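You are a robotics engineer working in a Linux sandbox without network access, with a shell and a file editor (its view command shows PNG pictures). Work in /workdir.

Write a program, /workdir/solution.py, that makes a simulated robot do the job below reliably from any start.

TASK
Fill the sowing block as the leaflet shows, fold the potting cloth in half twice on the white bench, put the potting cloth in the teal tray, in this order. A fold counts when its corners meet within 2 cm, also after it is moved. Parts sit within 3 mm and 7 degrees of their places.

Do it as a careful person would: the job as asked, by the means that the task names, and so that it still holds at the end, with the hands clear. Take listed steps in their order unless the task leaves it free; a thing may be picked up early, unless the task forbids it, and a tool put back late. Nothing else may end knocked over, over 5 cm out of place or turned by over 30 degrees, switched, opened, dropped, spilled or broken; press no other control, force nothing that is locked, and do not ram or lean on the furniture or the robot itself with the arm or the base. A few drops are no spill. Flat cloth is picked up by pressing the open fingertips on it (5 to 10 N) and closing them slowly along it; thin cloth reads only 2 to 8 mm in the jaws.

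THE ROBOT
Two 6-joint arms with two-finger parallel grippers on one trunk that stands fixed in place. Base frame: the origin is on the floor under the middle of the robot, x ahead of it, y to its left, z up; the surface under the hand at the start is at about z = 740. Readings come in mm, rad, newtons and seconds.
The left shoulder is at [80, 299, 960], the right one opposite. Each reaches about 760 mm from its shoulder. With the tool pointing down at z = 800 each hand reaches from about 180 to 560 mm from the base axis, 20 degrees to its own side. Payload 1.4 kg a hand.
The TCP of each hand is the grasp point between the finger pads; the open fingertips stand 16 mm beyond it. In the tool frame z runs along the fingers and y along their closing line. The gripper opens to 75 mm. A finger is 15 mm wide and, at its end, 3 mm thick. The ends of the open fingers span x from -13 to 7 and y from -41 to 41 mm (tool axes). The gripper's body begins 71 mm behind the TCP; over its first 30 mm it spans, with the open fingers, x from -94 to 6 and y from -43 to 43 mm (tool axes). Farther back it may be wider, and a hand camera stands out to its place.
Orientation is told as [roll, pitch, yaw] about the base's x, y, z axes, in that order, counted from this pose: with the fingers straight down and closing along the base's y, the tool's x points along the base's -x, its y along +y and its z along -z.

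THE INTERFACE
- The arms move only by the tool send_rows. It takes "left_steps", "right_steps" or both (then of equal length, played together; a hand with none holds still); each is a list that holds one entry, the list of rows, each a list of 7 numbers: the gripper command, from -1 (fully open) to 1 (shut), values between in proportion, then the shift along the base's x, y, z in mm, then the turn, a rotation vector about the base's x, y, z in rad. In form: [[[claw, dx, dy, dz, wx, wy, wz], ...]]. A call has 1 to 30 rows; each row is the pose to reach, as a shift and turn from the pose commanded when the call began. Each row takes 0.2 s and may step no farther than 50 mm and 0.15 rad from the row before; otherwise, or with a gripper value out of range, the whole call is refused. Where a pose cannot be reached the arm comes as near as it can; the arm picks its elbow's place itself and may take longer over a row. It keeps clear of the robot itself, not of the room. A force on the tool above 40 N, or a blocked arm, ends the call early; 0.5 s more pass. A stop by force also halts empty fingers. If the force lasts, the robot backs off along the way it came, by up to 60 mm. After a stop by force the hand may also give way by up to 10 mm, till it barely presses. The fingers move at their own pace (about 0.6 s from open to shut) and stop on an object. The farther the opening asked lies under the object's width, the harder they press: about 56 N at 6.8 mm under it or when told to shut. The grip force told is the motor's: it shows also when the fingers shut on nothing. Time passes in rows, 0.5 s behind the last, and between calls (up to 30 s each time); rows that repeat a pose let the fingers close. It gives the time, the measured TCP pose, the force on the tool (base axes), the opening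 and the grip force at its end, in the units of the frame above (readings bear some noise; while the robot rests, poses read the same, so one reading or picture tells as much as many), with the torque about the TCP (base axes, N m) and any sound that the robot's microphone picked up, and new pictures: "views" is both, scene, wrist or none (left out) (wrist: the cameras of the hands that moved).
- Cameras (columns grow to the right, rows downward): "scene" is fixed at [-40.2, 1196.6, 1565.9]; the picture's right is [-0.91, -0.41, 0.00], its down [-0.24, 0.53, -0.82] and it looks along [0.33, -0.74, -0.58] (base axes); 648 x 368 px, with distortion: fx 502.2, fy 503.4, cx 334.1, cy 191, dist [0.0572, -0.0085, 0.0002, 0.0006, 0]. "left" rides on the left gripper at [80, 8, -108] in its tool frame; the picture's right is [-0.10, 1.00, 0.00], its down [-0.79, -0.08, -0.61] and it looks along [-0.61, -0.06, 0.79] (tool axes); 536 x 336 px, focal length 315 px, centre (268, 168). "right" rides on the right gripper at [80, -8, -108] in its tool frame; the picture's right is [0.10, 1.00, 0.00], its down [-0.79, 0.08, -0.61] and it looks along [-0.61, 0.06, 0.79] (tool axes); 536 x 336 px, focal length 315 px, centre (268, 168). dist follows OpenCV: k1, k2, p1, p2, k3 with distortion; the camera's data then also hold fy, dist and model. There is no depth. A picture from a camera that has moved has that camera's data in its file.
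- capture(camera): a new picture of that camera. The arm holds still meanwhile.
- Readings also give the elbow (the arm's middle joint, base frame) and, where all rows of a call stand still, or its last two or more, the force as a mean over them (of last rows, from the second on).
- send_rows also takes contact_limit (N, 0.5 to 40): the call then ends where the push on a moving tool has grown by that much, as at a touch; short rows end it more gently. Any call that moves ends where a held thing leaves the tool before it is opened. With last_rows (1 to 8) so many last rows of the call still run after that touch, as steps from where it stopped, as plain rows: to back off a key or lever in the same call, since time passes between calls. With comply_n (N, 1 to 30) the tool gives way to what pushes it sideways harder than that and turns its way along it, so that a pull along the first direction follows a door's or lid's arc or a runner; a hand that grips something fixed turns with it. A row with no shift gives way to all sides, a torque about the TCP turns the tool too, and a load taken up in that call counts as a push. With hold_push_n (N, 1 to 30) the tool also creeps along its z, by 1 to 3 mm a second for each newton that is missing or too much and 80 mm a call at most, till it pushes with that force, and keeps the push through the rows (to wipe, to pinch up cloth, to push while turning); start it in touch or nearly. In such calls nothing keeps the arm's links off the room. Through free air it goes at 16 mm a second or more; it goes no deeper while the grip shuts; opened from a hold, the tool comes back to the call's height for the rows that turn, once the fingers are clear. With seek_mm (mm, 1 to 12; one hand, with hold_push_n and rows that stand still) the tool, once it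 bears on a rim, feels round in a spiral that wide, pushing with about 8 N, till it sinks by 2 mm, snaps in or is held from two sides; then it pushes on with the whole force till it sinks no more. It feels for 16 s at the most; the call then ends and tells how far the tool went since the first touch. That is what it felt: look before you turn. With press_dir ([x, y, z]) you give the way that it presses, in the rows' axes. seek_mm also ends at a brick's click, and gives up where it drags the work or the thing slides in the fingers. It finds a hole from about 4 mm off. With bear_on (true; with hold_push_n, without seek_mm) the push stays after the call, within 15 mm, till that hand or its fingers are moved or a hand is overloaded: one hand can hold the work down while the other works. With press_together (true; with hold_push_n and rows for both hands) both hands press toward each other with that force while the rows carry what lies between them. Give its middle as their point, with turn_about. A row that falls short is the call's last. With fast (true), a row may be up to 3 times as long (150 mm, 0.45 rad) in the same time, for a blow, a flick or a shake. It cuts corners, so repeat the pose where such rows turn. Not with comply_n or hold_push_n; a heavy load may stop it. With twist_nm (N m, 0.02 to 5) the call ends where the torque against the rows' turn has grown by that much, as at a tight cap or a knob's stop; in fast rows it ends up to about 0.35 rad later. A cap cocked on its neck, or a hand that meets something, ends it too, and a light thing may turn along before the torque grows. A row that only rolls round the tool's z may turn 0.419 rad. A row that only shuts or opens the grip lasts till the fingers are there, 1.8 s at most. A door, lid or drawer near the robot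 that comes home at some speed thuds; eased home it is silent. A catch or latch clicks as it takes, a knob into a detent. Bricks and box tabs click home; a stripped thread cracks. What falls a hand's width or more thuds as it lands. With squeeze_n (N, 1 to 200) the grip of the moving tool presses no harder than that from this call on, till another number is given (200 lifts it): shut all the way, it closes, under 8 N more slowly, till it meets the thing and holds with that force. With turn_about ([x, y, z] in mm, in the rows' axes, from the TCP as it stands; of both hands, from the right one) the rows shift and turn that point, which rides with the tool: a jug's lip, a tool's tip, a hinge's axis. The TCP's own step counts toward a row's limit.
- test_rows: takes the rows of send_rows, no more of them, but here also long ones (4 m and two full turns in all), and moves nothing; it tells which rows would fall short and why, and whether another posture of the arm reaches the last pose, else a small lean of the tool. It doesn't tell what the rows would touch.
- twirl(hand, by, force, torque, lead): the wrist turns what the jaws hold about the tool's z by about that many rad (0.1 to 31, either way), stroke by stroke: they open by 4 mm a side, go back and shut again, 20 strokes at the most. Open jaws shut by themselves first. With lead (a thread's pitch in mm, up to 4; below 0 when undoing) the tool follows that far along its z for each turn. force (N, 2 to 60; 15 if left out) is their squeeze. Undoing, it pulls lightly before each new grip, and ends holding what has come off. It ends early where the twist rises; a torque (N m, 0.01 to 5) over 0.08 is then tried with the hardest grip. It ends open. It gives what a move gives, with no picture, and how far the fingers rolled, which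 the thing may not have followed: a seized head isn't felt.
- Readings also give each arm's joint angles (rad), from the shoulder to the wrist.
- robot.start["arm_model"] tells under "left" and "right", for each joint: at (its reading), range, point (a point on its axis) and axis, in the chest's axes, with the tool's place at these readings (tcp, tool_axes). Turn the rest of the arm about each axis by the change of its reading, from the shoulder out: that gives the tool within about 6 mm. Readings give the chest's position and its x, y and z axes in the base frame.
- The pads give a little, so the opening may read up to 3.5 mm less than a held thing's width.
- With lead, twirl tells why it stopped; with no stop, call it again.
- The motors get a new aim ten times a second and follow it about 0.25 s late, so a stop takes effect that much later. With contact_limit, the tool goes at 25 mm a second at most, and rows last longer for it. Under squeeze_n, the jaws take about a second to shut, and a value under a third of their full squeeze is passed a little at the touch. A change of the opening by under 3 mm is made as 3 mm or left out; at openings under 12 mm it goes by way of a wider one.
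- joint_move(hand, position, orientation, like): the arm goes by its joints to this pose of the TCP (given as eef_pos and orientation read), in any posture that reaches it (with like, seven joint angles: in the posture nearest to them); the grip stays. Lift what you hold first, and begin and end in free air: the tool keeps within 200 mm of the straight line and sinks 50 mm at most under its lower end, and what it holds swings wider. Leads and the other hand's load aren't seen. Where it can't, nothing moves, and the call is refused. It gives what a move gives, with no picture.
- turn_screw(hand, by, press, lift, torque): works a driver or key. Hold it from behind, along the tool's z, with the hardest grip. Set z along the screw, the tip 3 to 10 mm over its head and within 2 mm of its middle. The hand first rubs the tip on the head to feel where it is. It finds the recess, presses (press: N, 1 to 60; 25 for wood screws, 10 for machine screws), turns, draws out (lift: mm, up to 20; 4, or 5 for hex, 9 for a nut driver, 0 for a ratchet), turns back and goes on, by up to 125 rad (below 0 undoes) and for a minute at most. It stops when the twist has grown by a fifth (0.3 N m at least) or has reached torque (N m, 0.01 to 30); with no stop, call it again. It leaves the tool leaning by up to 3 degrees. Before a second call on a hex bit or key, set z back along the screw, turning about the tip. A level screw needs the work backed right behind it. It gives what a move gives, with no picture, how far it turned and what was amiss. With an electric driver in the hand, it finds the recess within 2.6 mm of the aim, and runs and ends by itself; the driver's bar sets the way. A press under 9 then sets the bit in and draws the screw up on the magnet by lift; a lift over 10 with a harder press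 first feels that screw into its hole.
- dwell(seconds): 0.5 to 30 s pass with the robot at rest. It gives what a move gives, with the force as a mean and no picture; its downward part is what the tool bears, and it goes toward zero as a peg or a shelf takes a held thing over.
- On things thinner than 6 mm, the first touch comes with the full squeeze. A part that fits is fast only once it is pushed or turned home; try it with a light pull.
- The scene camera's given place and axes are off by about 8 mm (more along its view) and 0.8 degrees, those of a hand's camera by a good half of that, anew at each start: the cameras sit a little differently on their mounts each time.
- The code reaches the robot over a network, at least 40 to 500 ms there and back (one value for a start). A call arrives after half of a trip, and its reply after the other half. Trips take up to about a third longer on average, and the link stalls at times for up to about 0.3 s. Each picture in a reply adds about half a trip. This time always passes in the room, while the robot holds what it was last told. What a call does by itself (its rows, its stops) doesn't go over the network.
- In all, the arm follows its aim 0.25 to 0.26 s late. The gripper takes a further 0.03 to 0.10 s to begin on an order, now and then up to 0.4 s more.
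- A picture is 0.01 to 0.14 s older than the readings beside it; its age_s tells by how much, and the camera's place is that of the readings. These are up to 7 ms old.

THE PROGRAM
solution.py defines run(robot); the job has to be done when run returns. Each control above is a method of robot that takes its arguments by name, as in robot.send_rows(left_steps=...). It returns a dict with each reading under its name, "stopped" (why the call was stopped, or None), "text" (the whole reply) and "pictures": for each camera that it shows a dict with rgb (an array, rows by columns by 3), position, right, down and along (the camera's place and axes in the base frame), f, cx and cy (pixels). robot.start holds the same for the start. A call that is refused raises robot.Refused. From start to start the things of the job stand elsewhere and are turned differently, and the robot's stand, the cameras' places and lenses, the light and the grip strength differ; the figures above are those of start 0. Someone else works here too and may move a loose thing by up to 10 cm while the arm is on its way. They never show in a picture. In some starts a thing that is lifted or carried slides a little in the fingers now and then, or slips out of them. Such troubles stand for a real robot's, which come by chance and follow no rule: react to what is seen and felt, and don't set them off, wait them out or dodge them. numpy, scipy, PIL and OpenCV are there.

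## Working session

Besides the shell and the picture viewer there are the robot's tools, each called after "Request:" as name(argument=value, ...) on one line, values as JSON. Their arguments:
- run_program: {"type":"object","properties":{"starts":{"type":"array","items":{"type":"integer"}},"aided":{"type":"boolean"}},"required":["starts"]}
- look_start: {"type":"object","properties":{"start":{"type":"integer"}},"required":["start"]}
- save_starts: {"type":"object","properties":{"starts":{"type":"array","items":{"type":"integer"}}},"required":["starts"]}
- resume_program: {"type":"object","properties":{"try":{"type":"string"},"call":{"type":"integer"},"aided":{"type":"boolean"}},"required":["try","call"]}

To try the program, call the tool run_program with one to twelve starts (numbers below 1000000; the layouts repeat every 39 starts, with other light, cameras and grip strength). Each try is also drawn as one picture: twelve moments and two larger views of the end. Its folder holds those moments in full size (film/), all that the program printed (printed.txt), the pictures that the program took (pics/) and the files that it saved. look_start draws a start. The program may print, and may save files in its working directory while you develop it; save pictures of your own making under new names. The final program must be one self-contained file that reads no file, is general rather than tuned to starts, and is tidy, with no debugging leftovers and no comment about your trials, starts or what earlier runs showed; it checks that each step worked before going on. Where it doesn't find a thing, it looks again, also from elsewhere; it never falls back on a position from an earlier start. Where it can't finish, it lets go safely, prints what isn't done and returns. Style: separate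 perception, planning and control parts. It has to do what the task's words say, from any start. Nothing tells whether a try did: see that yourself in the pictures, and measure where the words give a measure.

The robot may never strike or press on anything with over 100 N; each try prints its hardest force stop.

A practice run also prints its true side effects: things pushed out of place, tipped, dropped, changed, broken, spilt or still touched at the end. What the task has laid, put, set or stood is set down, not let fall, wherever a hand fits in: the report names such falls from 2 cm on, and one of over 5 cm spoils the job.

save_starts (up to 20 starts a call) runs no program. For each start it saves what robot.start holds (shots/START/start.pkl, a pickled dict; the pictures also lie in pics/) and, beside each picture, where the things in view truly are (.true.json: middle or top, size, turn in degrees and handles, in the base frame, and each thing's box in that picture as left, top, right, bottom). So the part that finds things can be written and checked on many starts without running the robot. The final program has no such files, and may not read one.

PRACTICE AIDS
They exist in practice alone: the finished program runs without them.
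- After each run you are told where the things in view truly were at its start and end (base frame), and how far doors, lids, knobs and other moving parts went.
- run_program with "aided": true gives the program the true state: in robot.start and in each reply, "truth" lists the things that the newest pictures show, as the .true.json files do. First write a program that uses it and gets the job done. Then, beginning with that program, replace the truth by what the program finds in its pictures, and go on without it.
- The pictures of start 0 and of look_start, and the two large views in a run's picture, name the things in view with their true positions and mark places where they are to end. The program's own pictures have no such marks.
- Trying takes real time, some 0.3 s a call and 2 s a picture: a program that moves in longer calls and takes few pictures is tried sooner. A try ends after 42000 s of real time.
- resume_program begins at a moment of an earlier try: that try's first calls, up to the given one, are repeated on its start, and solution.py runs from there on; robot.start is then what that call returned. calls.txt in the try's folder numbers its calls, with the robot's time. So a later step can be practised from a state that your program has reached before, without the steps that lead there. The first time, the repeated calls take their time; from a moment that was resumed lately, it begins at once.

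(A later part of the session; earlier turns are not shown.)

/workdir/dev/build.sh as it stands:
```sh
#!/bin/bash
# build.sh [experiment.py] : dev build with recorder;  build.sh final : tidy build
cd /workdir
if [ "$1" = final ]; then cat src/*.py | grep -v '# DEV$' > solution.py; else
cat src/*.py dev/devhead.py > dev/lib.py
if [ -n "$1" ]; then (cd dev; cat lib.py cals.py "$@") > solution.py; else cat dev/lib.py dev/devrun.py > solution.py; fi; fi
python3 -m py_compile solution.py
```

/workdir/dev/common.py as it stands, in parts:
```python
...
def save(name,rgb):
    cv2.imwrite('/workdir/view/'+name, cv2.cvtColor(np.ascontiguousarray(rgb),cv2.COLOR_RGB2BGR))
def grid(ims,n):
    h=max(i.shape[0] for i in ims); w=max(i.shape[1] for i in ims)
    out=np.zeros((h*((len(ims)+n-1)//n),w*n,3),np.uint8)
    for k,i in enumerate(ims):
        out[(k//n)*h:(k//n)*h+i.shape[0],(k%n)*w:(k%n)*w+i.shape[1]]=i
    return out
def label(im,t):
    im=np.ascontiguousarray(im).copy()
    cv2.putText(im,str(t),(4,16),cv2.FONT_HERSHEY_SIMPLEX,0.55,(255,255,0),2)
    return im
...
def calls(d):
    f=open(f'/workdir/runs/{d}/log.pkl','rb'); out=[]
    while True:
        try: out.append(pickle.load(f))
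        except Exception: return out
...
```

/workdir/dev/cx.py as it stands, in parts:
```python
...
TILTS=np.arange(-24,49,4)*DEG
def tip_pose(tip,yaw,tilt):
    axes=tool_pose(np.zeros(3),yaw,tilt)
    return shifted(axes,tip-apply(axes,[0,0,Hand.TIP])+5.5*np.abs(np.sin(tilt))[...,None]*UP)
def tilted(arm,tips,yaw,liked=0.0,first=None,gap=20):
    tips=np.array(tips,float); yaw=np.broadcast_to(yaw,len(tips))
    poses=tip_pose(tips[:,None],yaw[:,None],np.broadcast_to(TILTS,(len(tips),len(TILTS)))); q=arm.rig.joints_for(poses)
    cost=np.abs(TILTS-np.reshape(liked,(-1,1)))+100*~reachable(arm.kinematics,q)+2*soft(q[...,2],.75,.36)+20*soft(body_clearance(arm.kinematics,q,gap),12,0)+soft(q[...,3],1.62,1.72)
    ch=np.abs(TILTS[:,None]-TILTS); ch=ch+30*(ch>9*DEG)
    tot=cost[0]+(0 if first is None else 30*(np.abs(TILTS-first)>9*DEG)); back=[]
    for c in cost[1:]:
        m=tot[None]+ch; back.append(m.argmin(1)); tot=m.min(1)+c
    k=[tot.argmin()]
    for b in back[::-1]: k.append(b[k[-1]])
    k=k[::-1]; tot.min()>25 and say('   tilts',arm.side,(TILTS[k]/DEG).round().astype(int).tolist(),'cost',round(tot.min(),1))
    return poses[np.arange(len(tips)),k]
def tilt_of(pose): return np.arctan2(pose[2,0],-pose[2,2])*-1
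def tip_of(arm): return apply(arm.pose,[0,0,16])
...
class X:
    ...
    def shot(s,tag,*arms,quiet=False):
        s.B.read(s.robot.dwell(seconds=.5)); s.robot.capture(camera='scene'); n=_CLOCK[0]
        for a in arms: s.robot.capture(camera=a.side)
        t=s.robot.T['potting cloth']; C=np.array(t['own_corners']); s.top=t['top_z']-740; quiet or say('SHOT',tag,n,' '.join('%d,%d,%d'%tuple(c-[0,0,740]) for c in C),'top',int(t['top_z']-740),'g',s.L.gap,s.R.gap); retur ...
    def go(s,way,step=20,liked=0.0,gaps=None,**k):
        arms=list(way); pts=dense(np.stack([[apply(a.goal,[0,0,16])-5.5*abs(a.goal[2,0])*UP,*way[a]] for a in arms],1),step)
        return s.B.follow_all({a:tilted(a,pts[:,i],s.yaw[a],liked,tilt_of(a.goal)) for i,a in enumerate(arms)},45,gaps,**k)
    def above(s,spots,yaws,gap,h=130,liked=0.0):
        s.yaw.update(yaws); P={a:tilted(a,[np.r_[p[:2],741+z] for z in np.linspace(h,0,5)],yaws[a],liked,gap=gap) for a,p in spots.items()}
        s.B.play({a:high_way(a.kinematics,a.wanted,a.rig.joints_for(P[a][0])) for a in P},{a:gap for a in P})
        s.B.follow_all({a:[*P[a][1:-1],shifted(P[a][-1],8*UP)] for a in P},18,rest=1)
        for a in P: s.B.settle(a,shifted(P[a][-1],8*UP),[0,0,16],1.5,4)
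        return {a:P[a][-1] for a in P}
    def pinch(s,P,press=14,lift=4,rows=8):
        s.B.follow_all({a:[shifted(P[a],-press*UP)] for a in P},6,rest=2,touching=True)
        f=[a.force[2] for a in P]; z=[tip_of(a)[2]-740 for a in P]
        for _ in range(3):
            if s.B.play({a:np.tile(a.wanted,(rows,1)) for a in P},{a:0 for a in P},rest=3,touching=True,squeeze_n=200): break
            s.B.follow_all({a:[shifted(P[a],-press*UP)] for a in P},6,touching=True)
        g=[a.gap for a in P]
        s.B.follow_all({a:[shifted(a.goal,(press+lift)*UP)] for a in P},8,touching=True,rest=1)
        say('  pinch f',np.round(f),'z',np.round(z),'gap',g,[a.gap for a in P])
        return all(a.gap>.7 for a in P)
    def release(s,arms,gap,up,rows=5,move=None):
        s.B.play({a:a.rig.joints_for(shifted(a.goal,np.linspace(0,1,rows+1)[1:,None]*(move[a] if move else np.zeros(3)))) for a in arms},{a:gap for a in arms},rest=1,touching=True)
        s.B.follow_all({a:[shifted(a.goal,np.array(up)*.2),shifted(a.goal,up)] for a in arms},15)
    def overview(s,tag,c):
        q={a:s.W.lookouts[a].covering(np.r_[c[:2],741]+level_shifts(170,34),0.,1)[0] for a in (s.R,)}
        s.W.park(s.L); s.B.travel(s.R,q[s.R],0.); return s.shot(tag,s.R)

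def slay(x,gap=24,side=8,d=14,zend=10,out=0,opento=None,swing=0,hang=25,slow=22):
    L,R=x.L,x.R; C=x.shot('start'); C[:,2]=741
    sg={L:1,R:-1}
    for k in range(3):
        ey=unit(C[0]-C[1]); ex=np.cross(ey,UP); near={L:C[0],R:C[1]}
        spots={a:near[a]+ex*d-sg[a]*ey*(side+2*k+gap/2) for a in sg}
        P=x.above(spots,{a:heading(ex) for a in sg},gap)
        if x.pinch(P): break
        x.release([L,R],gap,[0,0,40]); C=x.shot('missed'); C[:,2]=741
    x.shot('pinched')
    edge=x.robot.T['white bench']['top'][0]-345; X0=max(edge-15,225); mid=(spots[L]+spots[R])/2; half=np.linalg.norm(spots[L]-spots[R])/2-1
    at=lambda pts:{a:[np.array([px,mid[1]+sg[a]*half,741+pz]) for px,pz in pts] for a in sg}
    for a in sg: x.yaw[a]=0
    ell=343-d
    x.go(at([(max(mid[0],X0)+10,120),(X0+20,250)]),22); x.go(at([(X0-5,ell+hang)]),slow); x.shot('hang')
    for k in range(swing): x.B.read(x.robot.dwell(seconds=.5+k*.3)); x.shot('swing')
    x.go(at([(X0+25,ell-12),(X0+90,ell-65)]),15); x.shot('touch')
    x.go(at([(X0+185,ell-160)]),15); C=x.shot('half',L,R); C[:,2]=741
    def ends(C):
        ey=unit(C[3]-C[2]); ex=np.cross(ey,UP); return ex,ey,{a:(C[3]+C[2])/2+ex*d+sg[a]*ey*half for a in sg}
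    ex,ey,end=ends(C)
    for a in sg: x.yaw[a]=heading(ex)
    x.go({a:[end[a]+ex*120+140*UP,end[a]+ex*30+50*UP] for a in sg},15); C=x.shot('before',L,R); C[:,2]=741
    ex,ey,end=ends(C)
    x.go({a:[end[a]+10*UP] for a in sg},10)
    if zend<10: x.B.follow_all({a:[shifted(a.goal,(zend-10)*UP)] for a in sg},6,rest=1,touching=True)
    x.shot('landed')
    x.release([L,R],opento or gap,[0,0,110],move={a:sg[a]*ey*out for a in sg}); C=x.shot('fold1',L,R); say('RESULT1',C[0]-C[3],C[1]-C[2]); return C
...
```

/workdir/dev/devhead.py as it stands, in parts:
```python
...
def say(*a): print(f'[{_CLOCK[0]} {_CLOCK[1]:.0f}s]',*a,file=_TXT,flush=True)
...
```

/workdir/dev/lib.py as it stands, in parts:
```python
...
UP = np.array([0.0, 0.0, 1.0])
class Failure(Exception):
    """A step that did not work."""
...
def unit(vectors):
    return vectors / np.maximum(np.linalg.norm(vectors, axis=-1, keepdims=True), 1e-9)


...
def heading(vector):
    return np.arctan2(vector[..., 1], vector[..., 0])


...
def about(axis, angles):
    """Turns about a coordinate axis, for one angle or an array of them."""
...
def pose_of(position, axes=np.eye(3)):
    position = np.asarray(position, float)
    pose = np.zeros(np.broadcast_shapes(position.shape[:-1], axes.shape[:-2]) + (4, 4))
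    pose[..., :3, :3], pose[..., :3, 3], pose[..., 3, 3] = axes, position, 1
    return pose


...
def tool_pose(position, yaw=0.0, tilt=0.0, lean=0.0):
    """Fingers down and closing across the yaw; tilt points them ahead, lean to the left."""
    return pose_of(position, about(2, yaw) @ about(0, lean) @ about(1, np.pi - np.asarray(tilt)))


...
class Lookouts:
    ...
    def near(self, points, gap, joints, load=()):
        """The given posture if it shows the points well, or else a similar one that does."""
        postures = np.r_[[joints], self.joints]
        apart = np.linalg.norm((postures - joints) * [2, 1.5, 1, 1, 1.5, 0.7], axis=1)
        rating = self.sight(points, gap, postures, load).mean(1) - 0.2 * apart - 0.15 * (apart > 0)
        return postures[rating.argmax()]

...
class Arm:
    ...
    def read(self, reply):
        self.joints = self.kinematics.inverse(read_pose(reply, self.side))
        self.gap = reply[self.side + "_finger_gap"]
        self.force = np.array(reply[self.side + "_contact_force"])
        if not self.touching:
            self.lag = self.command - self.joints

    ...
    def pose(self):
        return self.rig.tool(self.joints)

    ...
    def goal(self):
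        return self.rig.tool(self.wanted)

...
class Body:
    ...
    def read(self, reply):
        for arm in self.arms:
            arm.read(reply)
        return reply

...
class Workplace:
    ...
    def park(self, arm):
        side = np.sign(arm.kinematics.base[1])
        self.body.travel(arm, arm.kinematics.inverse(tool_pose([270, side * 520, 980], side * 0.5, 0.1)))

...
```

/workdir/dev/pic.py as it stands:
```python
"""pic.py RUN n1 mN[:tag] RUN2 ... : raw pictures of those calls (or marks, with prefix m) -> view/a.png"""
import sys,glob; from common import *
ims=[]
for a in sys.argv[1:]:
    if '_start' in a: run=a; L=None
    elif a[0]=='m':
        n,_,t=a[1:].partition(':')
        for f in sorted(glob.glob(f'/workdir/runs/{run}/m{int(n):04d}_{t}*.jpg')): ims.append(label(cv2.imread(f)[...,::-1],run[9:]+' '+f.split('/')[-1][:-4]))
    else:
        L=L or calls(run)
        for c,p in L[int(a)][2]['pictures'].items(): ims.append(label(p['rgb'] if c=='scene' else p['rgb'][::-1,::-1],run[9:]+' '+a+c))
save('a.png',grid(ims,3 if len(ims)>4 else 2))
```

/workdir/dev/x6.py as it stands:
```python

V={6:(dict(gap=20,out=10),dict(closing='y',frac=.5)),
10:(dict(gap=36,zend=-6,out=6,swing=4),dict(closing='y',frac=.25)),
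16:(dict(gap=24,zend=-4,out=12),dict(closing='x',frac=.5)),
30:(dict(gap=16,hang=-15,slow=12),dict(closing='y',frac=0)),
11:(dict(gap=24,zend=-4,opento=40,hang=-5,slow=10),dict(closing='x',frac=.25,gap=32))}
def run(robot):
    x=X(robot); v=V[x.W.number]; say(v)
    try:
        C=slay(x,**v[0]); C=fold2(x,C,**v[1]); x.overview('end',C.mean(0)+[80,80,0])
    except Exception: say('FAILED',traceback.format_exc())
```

Request:
run_program(starts=[12,11], aided=true)

```text
start 12: the program ran to its end; ended at 426 s after 284 calls; force stops 0; side effects: none; picture: runs/025_start12/film.png
truly, at the start (base frame, mm): sowing block middle [676.0, 299.0, 754.0], turned -73.0 degrees; red seed tube middle [481.0, 439.0, 769.0], turned 110.0 degrees; yellow seed tube middle [379.0, 232.0, 769.0], turned 161.0 degrees; blue seed tube middle [474.0, 162.0, 769.0], turned 109.0 degrees; green seed tube middle [332.0, 110.0, 769.0], turned 102.0 degrees; purple seed tube middle [336.0, 291.0, 769.0], turned 71.0 degrees; soil tamper middle [529.0, 166.0, 775.0], turned 84.0 degrees; dust blower middle [478.0, 251.0, 782.0], turned -126.0 degrees; leaf brush middle [537.0, 346.0, 781.0], turned -121.0 degrees; dropper bottle middle [431.0, 111.0, 780.0], turned -172.0 degrees; seedling dibber middle [367.0, 346.0, 784.0], turned 129.0 degrees; potting cloth middle [532.0, -103.0, 741.0], its own corners [[341.0, 47.0, 742.0], [373.0, -275.0, 741.0], [714.0, -247.0, 741.0], [682.0, 75.0, 741.0]], 100% lying open; white bench top [648.0, -50.0, 740.0], turned -90.0 degrees; teal tray top [624.0, -404.0, 744.0], turned -89.0 degrees
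truly, at the end (base frame, mm): sowing block middle [676.0, 299.0, 754.0], turned -73.0 degrees; red seed tube middle [481.0, 439.0, 769.0], turned 110.0 degrees; yellow seed tube middle [379.0, 232.0, 769.0], turned 161.0 degrees; blue seed tube middle [474.0, 162.0, 769.0], turned 109.0 degrees; green seed tube middle [332.0, 110.0, 769.0], turned 102.0 degrees; purple seed tube middle [336.0, 291.0, 769.0], turned 71.0 degrees; soil tamper middle [529.0, 166.0, 775.0], turned 84.0 degrees; dust blower middle [478.0, 251.0, 782.0], turned -126.0 degrees; leaf brush middle [537.0, 346.0, 781.0], turned -121.0 degrees; dropper bottle middle [431.0, 111.0, 780.0], turned -172.0 degrees; seedling dibber middle [367.0, 346.0, 784.0], turned 129.0 degrees; potting cloth middle [521.0, -131.0, 741.0], its own corners [[310.0, -13.0, 742.0], [390.0, -320.0, 741.0], [720.0, -249.0, 741.0], [644.0, 66.0, 741.0]], 100% lying open; white bench top [648.0, -50.0, 740.0], turned -90.0 degrees; teal tray top [624.0, -404.0, 744.0], turned -89.0 degrees; teal tray middle [624.0, -404.0, 752.0], turned -89.0 degrees

start 11: the program ran to its end; ended at 432 s after 259 calls; force stops 0; side effects: none; picture: runs/025_start11/film.png
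truly, at the start (base frame, mm): sowing block middle [598.0, 337.0, 754.0], turned -72.0 degrees; red seed tube middle [437.0, 446.0, 769.0], turned 99.0 degrees; yellow seed tube middle [401.0, 359.0, 769.0], turned -3.0 degrees; blue seed tube middle [552.0, 142.0, 769.0], turned 13.0 degrees; green seed tube middle [464.0, 218.0, 769.0], turned -7.0 degrees; purple seed tube middle [344.0, 147.0, 769.0], turned 26.0 degrees; soil tamper middle [332.0, 318.0, 775.0], turned -93.0 degrees; dust blower middle [287.0, 375.0, 782.0], turned 103.0 degrees; leaf brush middle [390.0, 304.0, 781.0], turned -36.0 degrees; dropper bottle middle [473.0, 120.0, 780.0], turned 164.0 degrees; seedling dibber middle [300.0, 211.0, 784.0], turned 17.0 degrees; potting cloth middle [457.0, -96.0, 741.0], its own corners [[272.0, 62.0, 742.0], [291.0, -261.0, 741.0], [634.0, -247.0, 741.0], [614.0, 76.0, 741.0]], 100% lying open; white bench top [598.0, -50.0, 740.0], turned -90.0 degrees; teal tray top [582.0, -432.0, 744.0], turned -78.0 degrees
truly, at the end (base frame, mm): sowing block middle [598.0, 337.0, 754.0], turned -72.0 degrees; red seed tube middle [437.0, 446.0, 769.0], turned 99.0 degrees; yellow seed tube middle [401.0, 359.0, 769.0], turned -3.0 degrees; blue seed tube middle [552.0, 142.0, 769.0], turned 13.0 degrees; green seed tube middle [464.0, 218.0, 769.0], turned -7.0 degrees; purple seed tube middle [344.0, 147.0, 769.0], turned 26.0 degrees; soil tamper middle [332.0, 318.0, 775.0], turned -93.0 degrees; dust blower middle [287.0, 375.0, 782.0], turned 103.0 degrees; leaf brush middle [390.0, 304.0, 781.0], turned -36.0 degrees; dropper bottle middle [473.0, 120.0, 780.0], turned 164.0 degrees; seedling dibber middle [300.0, 211.0, 784.0], turned 17.0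 degrees; potting cloth middle [460.0, -118.0, 741.0], its own corners [[257.0, 12.0, 742.0], [314.0, -297.0, 741.0], [648.0, -249.0, 741.0], [594.0, 69.0, 741.0]], 100% lying open; white bench top [598.0, -50.0, 740.0], turned -90.0 degrees; teal tray middle [582.0, -432.0, 752.0], turned -78.0 degrees
```

```bash
cd /workdir; for s in 12 11; do echo == $s; grep -v settle runs/025_start$s/log.txt | cut -c1-170 | sed 's/^\[\([0-9]*\) [0-9]*s\] u/\n\1 u/; s/^\[[0-9]* [0-9]*s\] *//; s/stopped in row.*//' | tr '\n' ' ' | sed 's/  \([0-9]* u\)/\n\1/g'; echo; done
```

```text
== 12
 8 u 18 pinch f [10.] z [2.] gap [1.6] [0.0] top 2.0
23 u 23 STOP  pinch f [11.] z [2.] gap [0.0] [0.0] top 2.0
38 u 28 STOP  pinch f [10.] z [2.] gap [0.0] [0.0] top 5.0
53 u 33 pinch f [10.] z [2.] gap [1.6] [0.0] top 4.0
68 u 38 pinch f [8.] z [2.] gap [1.4] [0.0] top 2.0
82 u 43 STOP  pinch f [8.] z [2.] gap [0.0] [0.0] top 2.0
98 u 48 pinch f [10.] z [2.] gap [0.0] [0.0] top 2.0
113 u 53 STOP  pinch f [7.] z [2.] gap [0.0] [0.0] top 2.0
129 u 58 STOP  pinch f [10.] z [2.] gap [0.0] [0.0] top 2.0
144 u 63 pinch f [12.] z [2.] gap [1.4] [0.0] top 9.0
157 u 68 pinch f [9.] z [2.] gap [0.0] [0.0] top 2.0
171 u 73 pinch f [9.] z [2.] gap [0.0] [0.0] top 9.0
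185 u 78 pinch f [9.] z [2.] gap [1.6] [0.0] top 6.0
198 u 83 pinch f [9.] z [2.] gap [0.0] [0.0] top 10.0
211 u 88 STOP  pinch f [9.] z [2.] gap [0.0] [0.0] top 9.0
228 u 93 pinch f [10.] z [2.] gap [1.6] [0.0] top 4.0
242 u 98 STOP  pinch f [10.] z [2.] gap [0.0] [0.0] top 13.0
258 u 103 pinch f [9.] z [2.] gap [1.6] [0.0] top 9.0
272 u 108 STOP  pinch f [9.] z [2.] gap [0.0] [0.0] top 11.0 
== 11
 6 u 18 pinch f [13.] z [2.] gap [1.6] [0.0] top 2.0
20 u 23 pinch f [12.] z [2.] gap [1.8] [0.0] top 2.0
33 u 28 pinch f [14.] z [1.] gap [0.0] [0.0] top 2.0
47 u 33 pinch f [13.] z [2.] gap [1.6] [0.0] top 2.0
60 u 38 pinch f [13.] z [2.] gap [1.6] [0.0] top 2.0
73 u 43 pinch f [12.] z [2.] gap [1.8] [0.0] top 2.0
88 u 48 pinch f [12.] z [2.] gap [0.0] [0.0] top 3.0
101 u 53 pinch f [13.] z [2.] gap [0.0] [0.0] top 2.0
116 u 58 pinch f [11.] z [2.] gap [1.8] [0.0] top 2.0
129 u 63 pinch f [12.] z [2.] gap [1.8] [0.0] top 2.0
142 u 68 pinch f [13.] z [2.] gap [0.0] [0.0] top 3.0
156 u 73 pinch f [11.] z [2.] gap [0.0] [0.0] top 3.0
169 u 78 pinch f [11.] z [2.] gap [0.0] [0.0] top 3.0
182 u 83 pinch f [11.] z [2.] gap [0.0] [0.0] top 2.0
195 u 88 pinch f [10.] z [2.] gap [0.0] [0.0] top 2.0
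208 u 93 pinch f [11.] z [2.] gap [0.0] [0.0] top 3.0
222 u 98 pinch f [10.] z [2.] gap [0.0] [0.0] top 3.0
235 u 103 pinch f [10.] z [2.] gap [0.0] [0.0] top 3.0
249 u 108 pinch f [10.] z [2.] gap [0.0] [0.0] top 3.0 
```

```bash
cd /workdir; cat dev/e7.py dev/e6.py | cut -c1-240; grep -n "def pinch" -A14 dev/explib2.py | cut -c1-240; ls runs | head -20 | tr '\n' ' '; for r in 010 011 012; do echo == $r; cut -c1-200 runs/${r}_start*/printed.txt | head -14; done
```

```text
N=None
def run(robot):
    B=Two(robot); CM=[]
    B.go('up',left=([330,330,1000],tool_R(0,0),30),right=([300,-250,980],tool_R(0,0),75))
    def go(tag,p,R=None,**k):
        B.go(tag,left=(p,R,N),**k); CM.append((tag,B.cp['left'],B.cR['left'],{k:v for k,v in B.r.items() if k!='truth'}))
    def dw(n):
        for _ in range(n):
            r=robot.dwell(seconds=0.5); r.pop('truth',0); CM.append(('dw',B.cp['left'],B.cR['left'],r))
    go('to',[580,280,880],tool_R(0,30)); dw(6); go('hold',N); dw(3); go('hold',N); dw(2)
    for d in ([2,0,0],[2,0,0],[0,0,-5],[0,0,-5],[0,2,0],[-2,0,0]):
        go(str(d),B.cp['left']+d); dw(3)
    go('slow',B.cp['left']+[0,0,30],n=10); dw(3)
    go('slow',B.cp['left']+[0,0,-30],n=10); dw(3)
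    pickle.dump((robot.start,CM),open('log.pkl','wb'))
N=None
def run(robot):
    B=Two(robot)
    B.go('up',left=([330,330,1000],tool_R(0,0),75),right=([330,-150,980],tool_R(0,0),75))
    B.go('up',right=([300,-150,900],tool_R(-10,-15),75),hold=2)
    for g in (75,60,45,30,15,0):
        B.go(f'gap{g}',left=(N,N,g),right=(N,N,g),hold=3,views='wrist')
    B.go('look',right=([380,-60,960],tool_R(70,45),75),left=([440,150,900],tool_R(0,0),40),hold=2)
    for yaw in (-20,10,40,70,-50,-80,-110):
        B.go(f'yaw{yaw}',left=(N,tool_R(yaw,0),N),right=(N,N,N),hold=2,views='both')
    dump()
003_start3 004_start8 005_start18 005_start24 005_start9 006_start5 007_start5 008_start5 009_start5 010_start5 011_start0 012_start0 012_start1 013_start1 014_start0 015_start0 016_start0 017_start0 018_start12 018_start16 == 010
== 011
== 012
```

```bash
cd /workdir; for r in 006 007 008 009 010; do echo == $r; ls runs/${r}_start5 | tr '\n' ' '; done; echo; grep -n "pinch" dev/e[1-5].py dev/explib*.py | cut -c1-330; for r in 009 010; do grep -v "^$" runs/${r}_start5/log.txt | grep -i -E "clos|lift|pinch|test" | cut -c1-200 | head -24; done
```

```text
== 006
calls.txt film film.png log.pkl log.txt pics printed.txt solution.py == 007
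calls.txt film film.png log.pkl log.txt pics printed.txt solution.py == 008
calls.txt film film.png log.pkl log.txt pics printed.txt solution.py == 009
calls.txt film film.png log.pkl log.txt pics printed.txt solution.py == 010
calls.txt film film.png log.pkl log.txt pics printed.txt solution.py 
dev/e3.py:10:        r=B.go('pinch',**{h:(N,N,0)},n=12,hold=3,hold_push_n=7,views='wrist'); say(r['text'])
dev/e5.py:13:        B.go('pinch',right=([*(g+[0,one*gap/2]),757-press],N,0),n=n,hold=2,views='wrist')
5 pinch right t 10.3 p [ 403.4 -177.1  756.1] err [ 2.  -8.2 17.1] F [0.4, -2.5, 9.2] gap 2.0 53.8 None []
6 lift right t 12.0 p [ 402.6 -186.2  787.7] err [ 1.2  0.7 -2.3] F [-0.5, 1.0, -0.9] gap 2.0 54.1 None []
12 pinch right t 22.5 p [ 413.3 -192.2  756.1] err [ 2.1 -0.  17.1] F [-1.4, -1.0, 8.3] gap 2.0 43.2 None []
13 lift right t 24.2 p [ 411.8 -193.3  788.3] err [ 0.6 -1.1 -1.7] F [-0.2, 0.1, -0.9] gap 2.0 42.9 None []
19 pinch right t 34.1 p [ 424.4 -196.3  758.4] err [ 1.   0.7 19.4] F [0.8, 0.3, -0.3] gap 4.3 0.0 stopped in row 8 (right hand): the held thing left the tool; the commanded pose is now the measured o
20 lift right t 35.6 p [ 423.2 -196.   784.5] err [-0.2  1.  -5.5] F [-1.0, -1.0, -1.0] gap 1.9 53.5 None []
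26 pinch right t 44.8 p [ 442.  -196.2  759.1] err [ 4.6  2.7 20.1] F [0.3, -0.2, -0.3] gap 5.4 0.1 stopped in row 5 (right hand): the held thing left the tool; the commanded pose is now the measured 
27 lift right t 46.2 p [ 436.8 -198.5  785.1] err [-0.6  0.4 -4.9] F [0.4, 0.3, -2.7] gap 1.9 54.3 None []
33 pinch right t 58.4 p [ 389.8 -164.4  757.3] err [ 5.  -5.8 18.3] F [0.8, -2.0, 12.0] gap 2.3 53.8 None []
34 lift right t 60.2 p [ 384.5 -162.6  784.1] err [-0.3 -4.  -5.9] F [0.4, -0.2, -0.5] gap 2.2 54.3 None []
40 pinch right t 70.2 p [ 389.  -146.8  756.9] err [2.3 3.5 7.9] F [0.0, -1.1, 5.5] gap 2.0 54.2 None []
41 lift right t 71.7 p [ 385.5 -149.1  783.4] err [-1.2  1.2 -6.6] F [0.6, -1.0, -0.2] gap 2.0 53.7 None []
47 pinch right t 86.8 p [ 398.4 -141.2  755.5] err [ 2.6  7.1 28.5] F [0.3, -0.6, 15.5] gap 2.1 29.5 None []
48 lift right t 88.7 p [ 394.  -147.2  784.4] err [-1.8  1.1 -5.6] F [-0.4, -0.4, -1.2] gap 2.1 29.9 None []
54 pinch right t 103.1 p [ 410.  -139.7  756.5] err [ 3.2  7.3 17.5] F [-0.9, 0.5, 10.6] gap 2.4 7.8 None []
55 lift right t 104.8 p [ 404.7 -146.5  783.6] err [-2.1  0.5 -6.4] F [-0.3, 0.4, -1.6] gap 2.3 7.2 None []
61 pinch right t 116.0 p [ 368.1 -108.2  757.1] err [ 3.1  6.1 18.1] F [-1.7, -0.5, 11.6] gap 2.4 53.7 None []
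62 lift right t 117.7 p [ 364.9 -114.   784.7] err [-0.1  0.3 -5.3] F [0.3, -0.4, 0.3] gap 2.4 54.1 None []
68 pinch right t 142.2 p [ 376.7 -108.9  757.9] err [ 4.1  7.4 18.9] F [-0.7, -0.2, 10.5] gap 4.4 10.8 None []
69 lift right t 143.9 p [ 371.7 -115.6  784.3] err [-0.9  0.7 -5.7] F [-0.1, 0.3, -0.7] gap 2.0 54.4 None []
75 pinch right t 153.9 p [ 381.4 -108.   756.8] err [ 1.4  4.  17.8] F [-0.5, -0.8, 10.2] gap 2.2 37.5 None []
76 lift right t 155.5 p [ 379.1 -111.   783.9] err [-0.9  1.  -6.1] F [-1.4, -1.2, -0.4] gap 2.1 37.2 None []
82 pinch right t 167.3 p [ 395.6 -103.3  757.8] err [ 5.2  7.5 18.8] F [1.2, 1.1, 10.8] gap 0.0 41.4 None []
83 lift right t 169.0 p [ 387.9 -110.4  784.4] err [-2.5  0.4 -5.6] F [0.0, 0.0, -0.6] gap 0.0 41.7 None []
5 pinch left t 11.4 p [381.8  54.5 757.2] err [-2.6 -2.4 18.2] F [-3.1, -0.7, 6.8] gap 0.0 36.3 None []
10 pinch left t 19.0 p [383.8  55.9 756.8] err [-0.6 -1.  17.8] F [-1.8, 0.3, 7.0] gap 0.0 41.5 None []
15 pinch left t 26.7 p [379.1  56.2 757.2] err [-5.3 -0.7 18.2] F [-2.5, -0.8, 7.8] gap 0.0 41.8 None []
20 pinch left t 34.3 p [379.5  55.9 756.7] err [-4.9 -1.  17.7] F [-3.5, -0.7, 7.1] gap 0.0 41.6 None []
25 pinch left t 41.6 p [379.3  56.5 757.6] err [-5.1 -0.4 18.6] F [-2.8, 0.2, 8.0] gap 1.2 2.1 None []
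29 pinch right t 48.6 p [ 388.5 -236.5  756. ] err [-4.1 -0.4 17. ] F [-3.6, 1.1, 11.3] gap 0.0 23.7 None []
34 pinch right t 56.5 p [ 387.2 -238.1  755.9] err [-5.4 -2.  16.9] F [-5.1, 0.5, 13.7] gap 0.0 41.8 None []
39 pinch right t 64.1 p [ 391.1 -236.5  756.1] err [-1.5 -0.4 17.1] F [-2.7, 0.3, 10.1] gap 0.0 41.7 None []
44 pinch right t 71.7 p [ 388.6 -238.5  755.8] err [-4.  -2.4 16.8] F [-3.5, 0.0, 13.8] gap 0.0 41.5 None []
49 pinch right t 79.5 p [ 391.7 -236.3  756.1] err [-0.9 -0.2 17.1] F [-2.5, 0.2, 11.9] gap 0.0 35.0 None []
```

```bash
cd /workdir/dev; cat > t31.py <<'E'
from common import *
L=calls('025_start12')
for n in range(8,24):
    nm,k,r=L[n]
    if nm=='send_rows': print(n,np.round(np.array(k['right_steps'][0])[:,0],2).tolist(),r['time_s'],r['right_finger_gap'],r['right_gripper_force'],r['right_eef_pos'],r['right_contact_force'])
E
python3 t31.py
```

```text
8 [0.41, 0.41] 11.2 22.1 0.1 [392.0, -255.9, 764.5] [-0.1, -0.3, -1.2]
9 [0.41, 0.41, 0.41, 0.41, 0.41, 0.41] 13.0 22.1 0.0 [393.5, -253.9, 757.2] [-0.9, 0.2, 9.6]
10 [0.49, 0.56, 0.63, 0.71, 0.78, 0.85, 0.93, 1.0, 1.0, 1.0, 1.0] 21.9 1.6 0.0 [393.7, -253.6, 757.2] [-0.7, -1.4, 9.1]
11 [1.0, 1.0, 1.0, 1.0, 1.0] 23.5 0.0 39.0 [392.0, -254.4, 768.9] [-0.3, -0.1, -0.4]
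15 [1.0, 1.0] 25.7 0.0 39.0 [390.9, -254.0, 757.4] [-1.7, -0.3, 3.5]
16 [0.84, 0.68, 0.52, 0.36, 0.2, 0.2] 32.5 29.6 0.1 [391.2, -255.8, 757.6] [1.3, -0.8, 4.4]
17 [0.2, 0.2, 0.2] 33.6 29.6 0.1 [392.1, -255.1, 781.1] [1.0, -0.7, 0.6]
18 [0.41, 0.41] 34.8 21.7 0.0 [393.3, -254.4, 782.6] [-0.7, 0.5, -0.2]
21 [0.41, 0.41, 0.41] 37.1 21.7 0.1 [391.9, -249.3, 765.5] [-1.3, -0.5, 0.3]
22 [0.41, 0.41] 38.0 21.7 0.0 [394.2, -247.8, 764.5] [-2.1, 0.0, -0.1]
23 [0.41, 0.41] 39.0 21.7 0.0 [392.9, -247.0, 765.1] [-0.1, -0.3, 0.6]
```

```bash
cd /workdir; cat dev/e5.py | cut -c1-260; cd dev; python3 pic.py 025_start12 13 14 43 44 | tail -1; python3 - <<'E'
from common import *
L=calls('025_start12'); M=calls('025_start11')
def wr(L):
    return [label(r['pictures']['right']['rgb'][::-1,::-1][60:300,130:430],n) for n,(nm,k,r) in enumerate(L) if nm=='capture' and k['camera']=='right']
save('a.png',grid(wr(L)[:18:2]+wr(M)[:3],6))
E
```

```text
def run(robot):
    B=Two(robot); h='right'
    B.go('up',left=([300,300,1000],N,40),right=([380,-200,900],N,40))
    B.go('above',right=([420,-120,800],tool_R(0,0),N))
    k=0
    for gap,press,n,roll,one in [(36,18,10,0,1),(36,18,10,0,0),(24,18,10,0,0),(16,18,8,0,0),(50,18,12,0,0),(36,8,10,0,0),(36,30,10,0,0),(36,18,3,0,0),(36,18,10,2,0),(36,18,10,-2,0),(36,18,10,4,0),(36,18,10,-4,0),(24,18,10,3,0),(24,18,10,-3,0)]:
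        c=np.array(B.T['potting cloth']['own_corners'])[:,:2]; u=0.12+0.04*(k%4); v=0.2+0.1*(k//4); k+=1
        g=c[1]+(c[2]-c[1])*u+(c[0]-c[1])*v
        R=rv([np.radians(roll),0,0])@tool_R(0,0)
        B.go('near',right=([*g,775],R,gap),step=25,hold=1)
        B.go('press',right=([*g,757-press],N,N),step=10,hold=1)
        F=B.r['right_contact_force']; M=B.r['right_moment']; o=B.r['right_orientation']
        B.go('pinch',right=([*(g+[0,one*gap/2]),757-press],N,0),n=n,hold=2,views='wrist')
        g1=B.gap[h]
        B.go('lift',right=([*g,790],N,N),step=15,views='wrist')
        print((gap,press,n,roll,one),'F',F,'M',M,'o',o,'gap',g1,B.gap[h],'top',B.T['potting cloth']['top_z'])
        B.go('down',right=([*g,760],N,N),step=15); B.go('open',right=(N,N,gap),n=3); B.go('up',right=([*g,790],N,N))
    dump()
```

View /workdir/view/a.png

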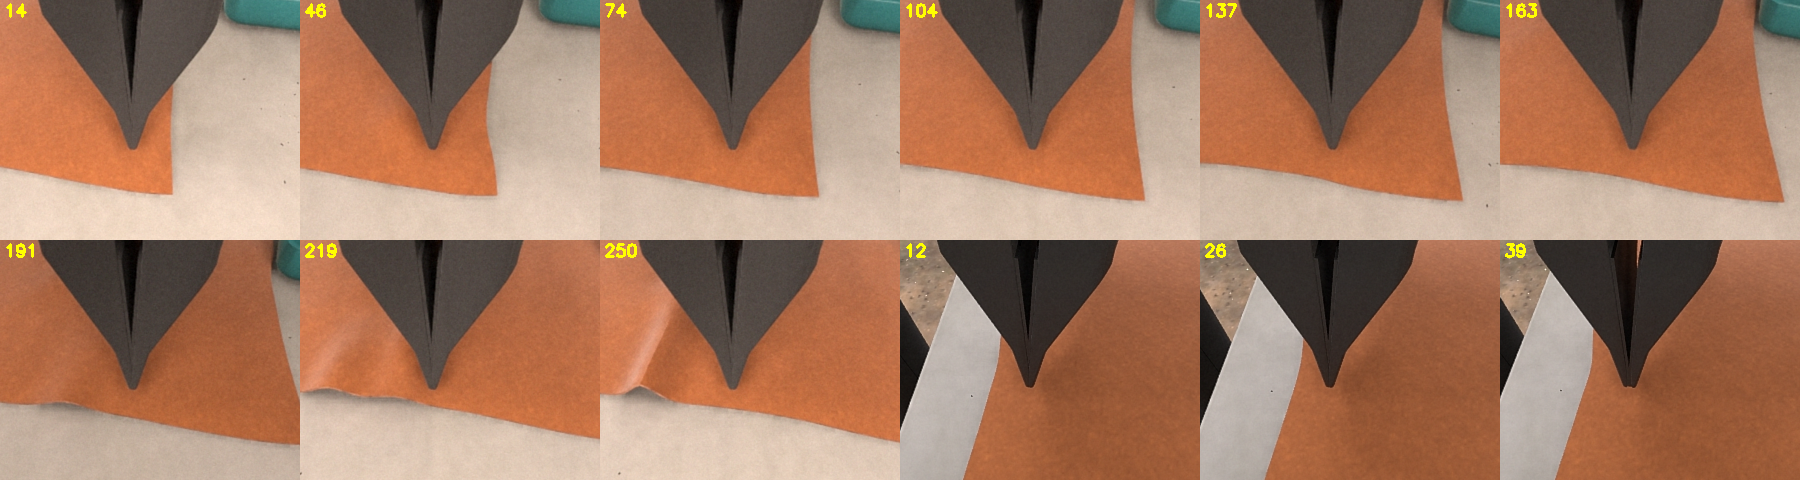

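```bash
cd /workdir/dev; python3 pic.py 024_start10 39 40 49 50 56 110 024_start11 58 59 97
```

```text
(no output)
```

View /workdir/view/a.png

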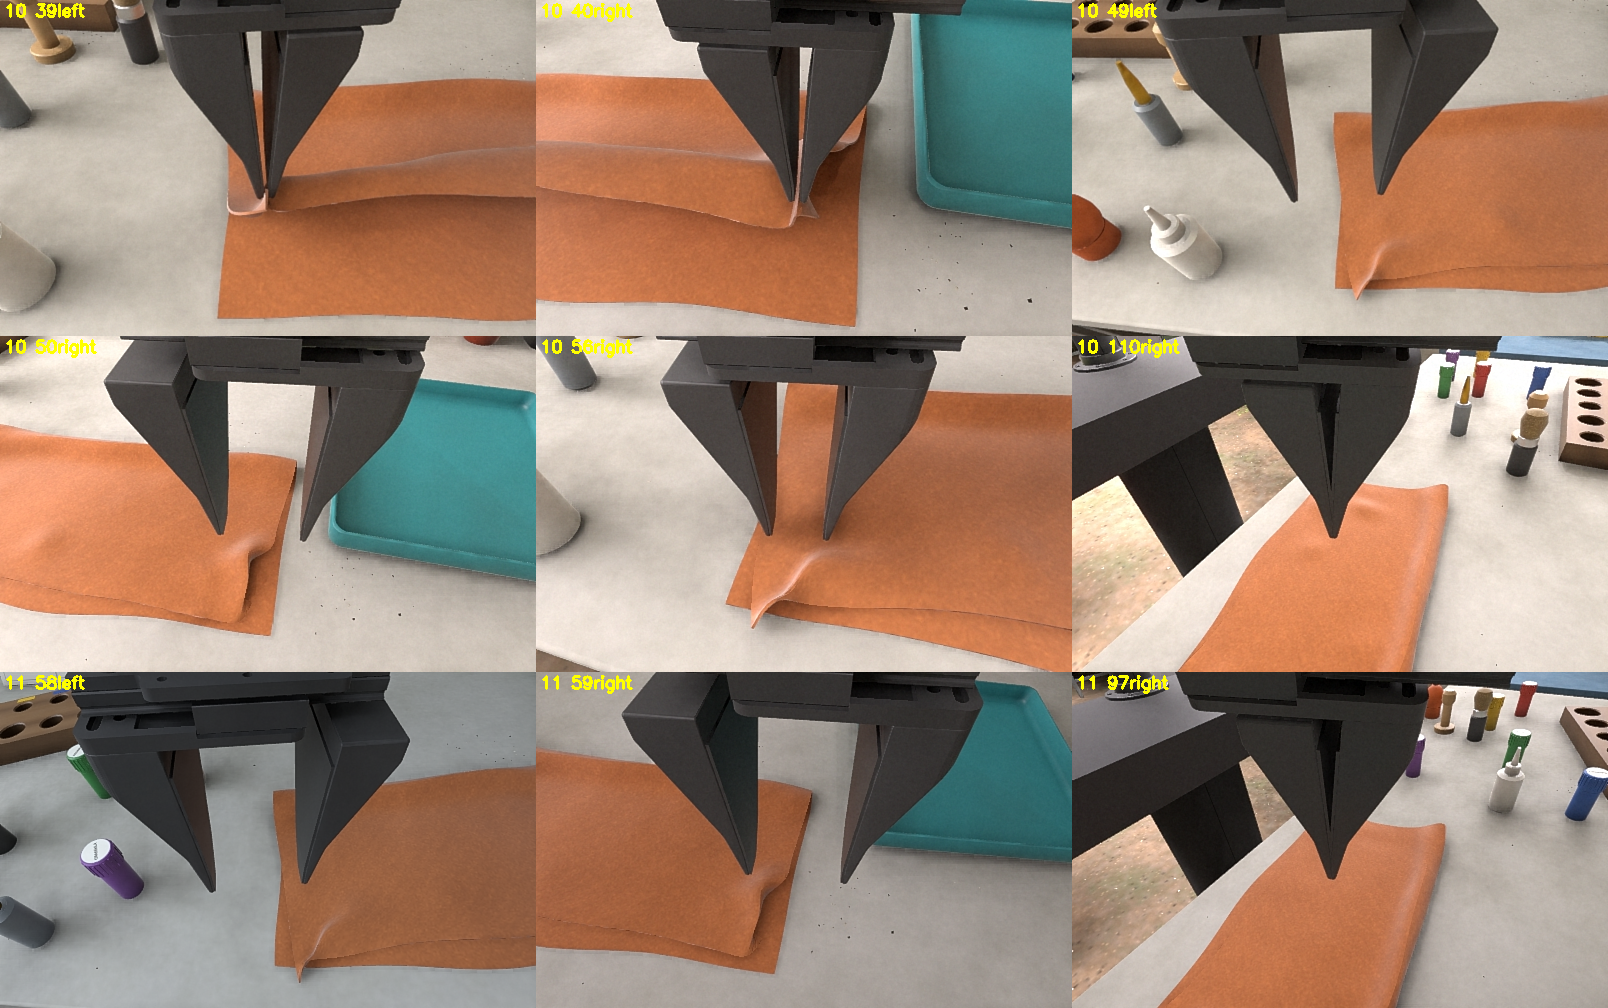

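```bash
cd /workdir; python3 - <<'E'
s=open('dev/cx.py').read()
s=s[:s.index('def slay')]
s=s.replace("""def tip_pose(tip,yaw,tilt):
    axes=tool_pose(np.zeros(3),yaw,tilt)""","""ROLL={}
def tip_pose(tip,yaw,tilt,roll=0):
    axes=tool_pose(np.zeros(3),yaw,tilt)@pose_of(np.zeros(3),about(2,-roll))""")
s=s.replace("np.broadcast_to(TILTS,(len(tips),len(TILTS))))","np.broadcast_to(TILTS,(len(tips),len(TILTS))),ROLL.get(arm,0))")
s=s.replace("def tilt_of(pose): return np.arctan2(pose[2,0],-pose[2,2])*-1","def tilt_of(pose,yaw=0): return np.arctan2(pose[0,2]*np.cos(yaw)+pose[1,2]*np.sin(yaw),-pose[2,2])")
s=s.replace("tilt_of(a.goal)) for i,a","tilt_of(a.goal,s.yaw[a])) for i,a").replace("5.5*abs(a.goal[2,0])*UP","5.5*np.hypot(*a.goal[:2,2])*UP")
s=s.replace("def pinch(s,P,press=14,lift=4,rows=8):","def pinch(s,P,press=12,lift=10,rate=7):\n        rows=max(1,int(min(a.opening for a in P)/rate))")
s=s.replace("np.tile(a.wanted,(rows,1)) for a in P},{a:0 for a in P},rest=3,touching=True,squeeze_n=200)","np.tile(a.wanted,(rows,1)) for a in P},{a:0 for a in P},rest=3,touching=True)")
s+='''
def local(C,i,j):
    ey=unit((C[3]-C[2])*[1,1,0]); ex=np.cross(ey,UP); d=C[i]-C[j]; return np.round([d@ex,d@ey,d[2]]).astype(int)
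def slay(x,closing='y',gap=40,side=10,d=14,zend=10,out=0,hang=15,back=0):
    L,R=x.L,x.R; C=x.shot('start',quiet=True); C[:,2]=741
    sg={L:1,R:-1}
    for a in sg: ROLL[a]=0 if closing=='y' else -sg[a]*np.pi/2
    for k in range(3):
        ey=unit(C[0]-C[1]); ex=np.cross(ey,UP); near={L:C[0],R:C[1]}
        dx,dy=(d,side+2*k+gap/2) if closing=='y' else (d+2*k+gap/2,side)
        spots={a:near[a]+ex*dx-sg[a]*ey*dy for a in sg}
        P=x.above(spots,{a:heading(ex) for a in sg},gap)
        if x.pinch(P): break
        x.release([L,R],gap,[0,0,40]); C=x.shot('missed'); C[:,2]=741
    else: raise Failure('no pinch')
    x.shot('pinched',L,R)
    edge=x.robot.T['white bench']['top'][0]-345; X0=max(edge,255); mid=(spots[L]+spots[R])/2; half=np.linalg.norm(spots[L]-spots[R])/2-1
    at=lambda pts:{a:[np.array([px,mid[1]+sg[a]*half,741+pz]) for px,pz in pts] for a in sg}
    for a in sg: x.yaw[a]=0
    ell=343-(d if closing=='y' else d+gap)
    x.go(at([(max(mid[0],X0)+10,120),(X0+20,250),(X0-5,ell+hang)]),22); x.shot('hang')
    x.go(at([(X0+25,ell-12),(X0+90,ell-65),(X0+185,ell-160)]),15); C=x.shot('half'); C[:,2]=741
    def ends(C):
        ey=unit(C[3]-C[2]); ex=np.cross(ey,UP); return ex,ey,{a:(C[3]+C[2])/2+ex*(back+(d if closing=='y' else d+gap))+sg[a]*ey*half for a in sg}
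    ex,ey,end=ends(C)
    for a in sg: x.yaw[a]=heading(ex)
    x.go({a:[end[a]+ex*120+140*UP,end[a]+ex*30+55*UP] for a in sg},15); C=x.shot('before',quiet=True); C[:,2]=741
    ex,ey,end=ends(C)
    x.go({a:[end[a]+zend*UP] for a in sg},10)
    C=x.shot('landed',L,R,quiet=True); say('landed',local(C,0,3),local(C,1,2))
    x.release([L,R],gap+10,[0,0,110],rows=2,move={a:sg[a]*ey*out for a in sg}); C=x.shot('fold1',L,R); say('RESULT1',local(C,0,3),local(C,1,2)); return C
def fold2(x,C,closing='y',frac=.5,gap=50,m=10,press=12,zend=25,apex=.85,past=0):
    L,R=x.L,x.R; x.W.park(L); ROLL[R]=0; inset=m+gap/2 if closing=='y' else m+10
    for k in range(3):
        C[:,2]=741; B=(C[1]+C[2])/2; t=unit(C[2]-C[3]); ex=np.cross(UP,t); A=(C[0]+C[3])/2; A=A+t*(max(C[0]@t,C[3]@t)-A@t)
        off=ex*max(frac*168,20 if closing=='y' else 14+gap/2); spot=A+off+t*inset
        P=x.above({R:spot},{R:heading(ex) if closing=='y' else heading(-t)},gap+8*k)
        if x.pinch(P,press): break
        x.release([R],gap,[0,0,40]); C=x.shot('missed',R)
    else: raise Failure('no pinch')
    x.shot('pinched2',R)
    end=B+off-t*(inset-past); span=np.linalg.norm(end-spot); pt=lambda u,z:spot+(end-spot)*u+z*UP
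    x.go({R:[pt(.1,40),pt(.3,span/2*apex*.85),pt(.5,span/2*apex)]},15); x.shot('apex2',R)
    x.go({R:[pt(.7,span/2*apex*.8),pt(.9,55),pt(1,zend)]},15); x.shot('landed2',R)
    x.release([R],gap+10,t*15+100*UP,rows=2); C=x.shot('fold2',R); say('RESULT2',C[0]-C[1],C[3]-C[2],'max',np.linalg.norm(C[:,None]-C,axis=2).max().round()); return C
'''
open('dev/cx.py','w').write(s)
open('dev/x6.py','w').write('''
V={6:(dict(gap=40,zend=25),dict(closing='y',frac=.5,gap=50)),
16:(dict(gap=40,zend=45),dict(closing='x',frac=.5,gap=50)),
30:(dict(gap=44,side=30,zend=25),dict(closing='y',frac=.25,gap=66)),
13:(dict(gap=60,side=12,zend=30),dict(closing='y',frac=.5,gap=40)),
11:(dict(closing='x',gap=40,d=8,side=14,zend=12),dict(closing='x',frac=.25,gap=60)),
10:(dict(closing='x',gap=44,d=8,side=30,zend=30),dict(closing='y',frac=.5,gap=66)),
12:(dict(closing='x',gap=60,d=8,side=20,zend=30),dict(closing='y',frac=.4,gap=50,press=20))}
def run(robot):
    x=X(robot); v=V[x.W.number]; say(v)
    try:
        C=slay(x,**v[0]); C=fold2(x,C,**v[1]); x.overview('end',C.mean(0)+[80,80,0])
    except Exception: say('FAILED',traceback.format_exc()[-200:])
''')
open('dev/lg.sh','w').write('''#!/bin/bash
# lg.sh RUN [pattern] : compact logs
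for d in /workdir/runs/$1_start*; do echo "== ${d##*_start}"; grep -v settle $d/log.txt | grep -E "${2:-.}" | cut -c1-${3:-170} | sed 's/^\\[[0-9]* [0-9]*s\\] *//; s/SHOT //; s/; the commanded.*//'; done
''')
E
chmod +x dev/lg.sh; dev/build.sh cx.py x6.py
```

```text
(no output)
```

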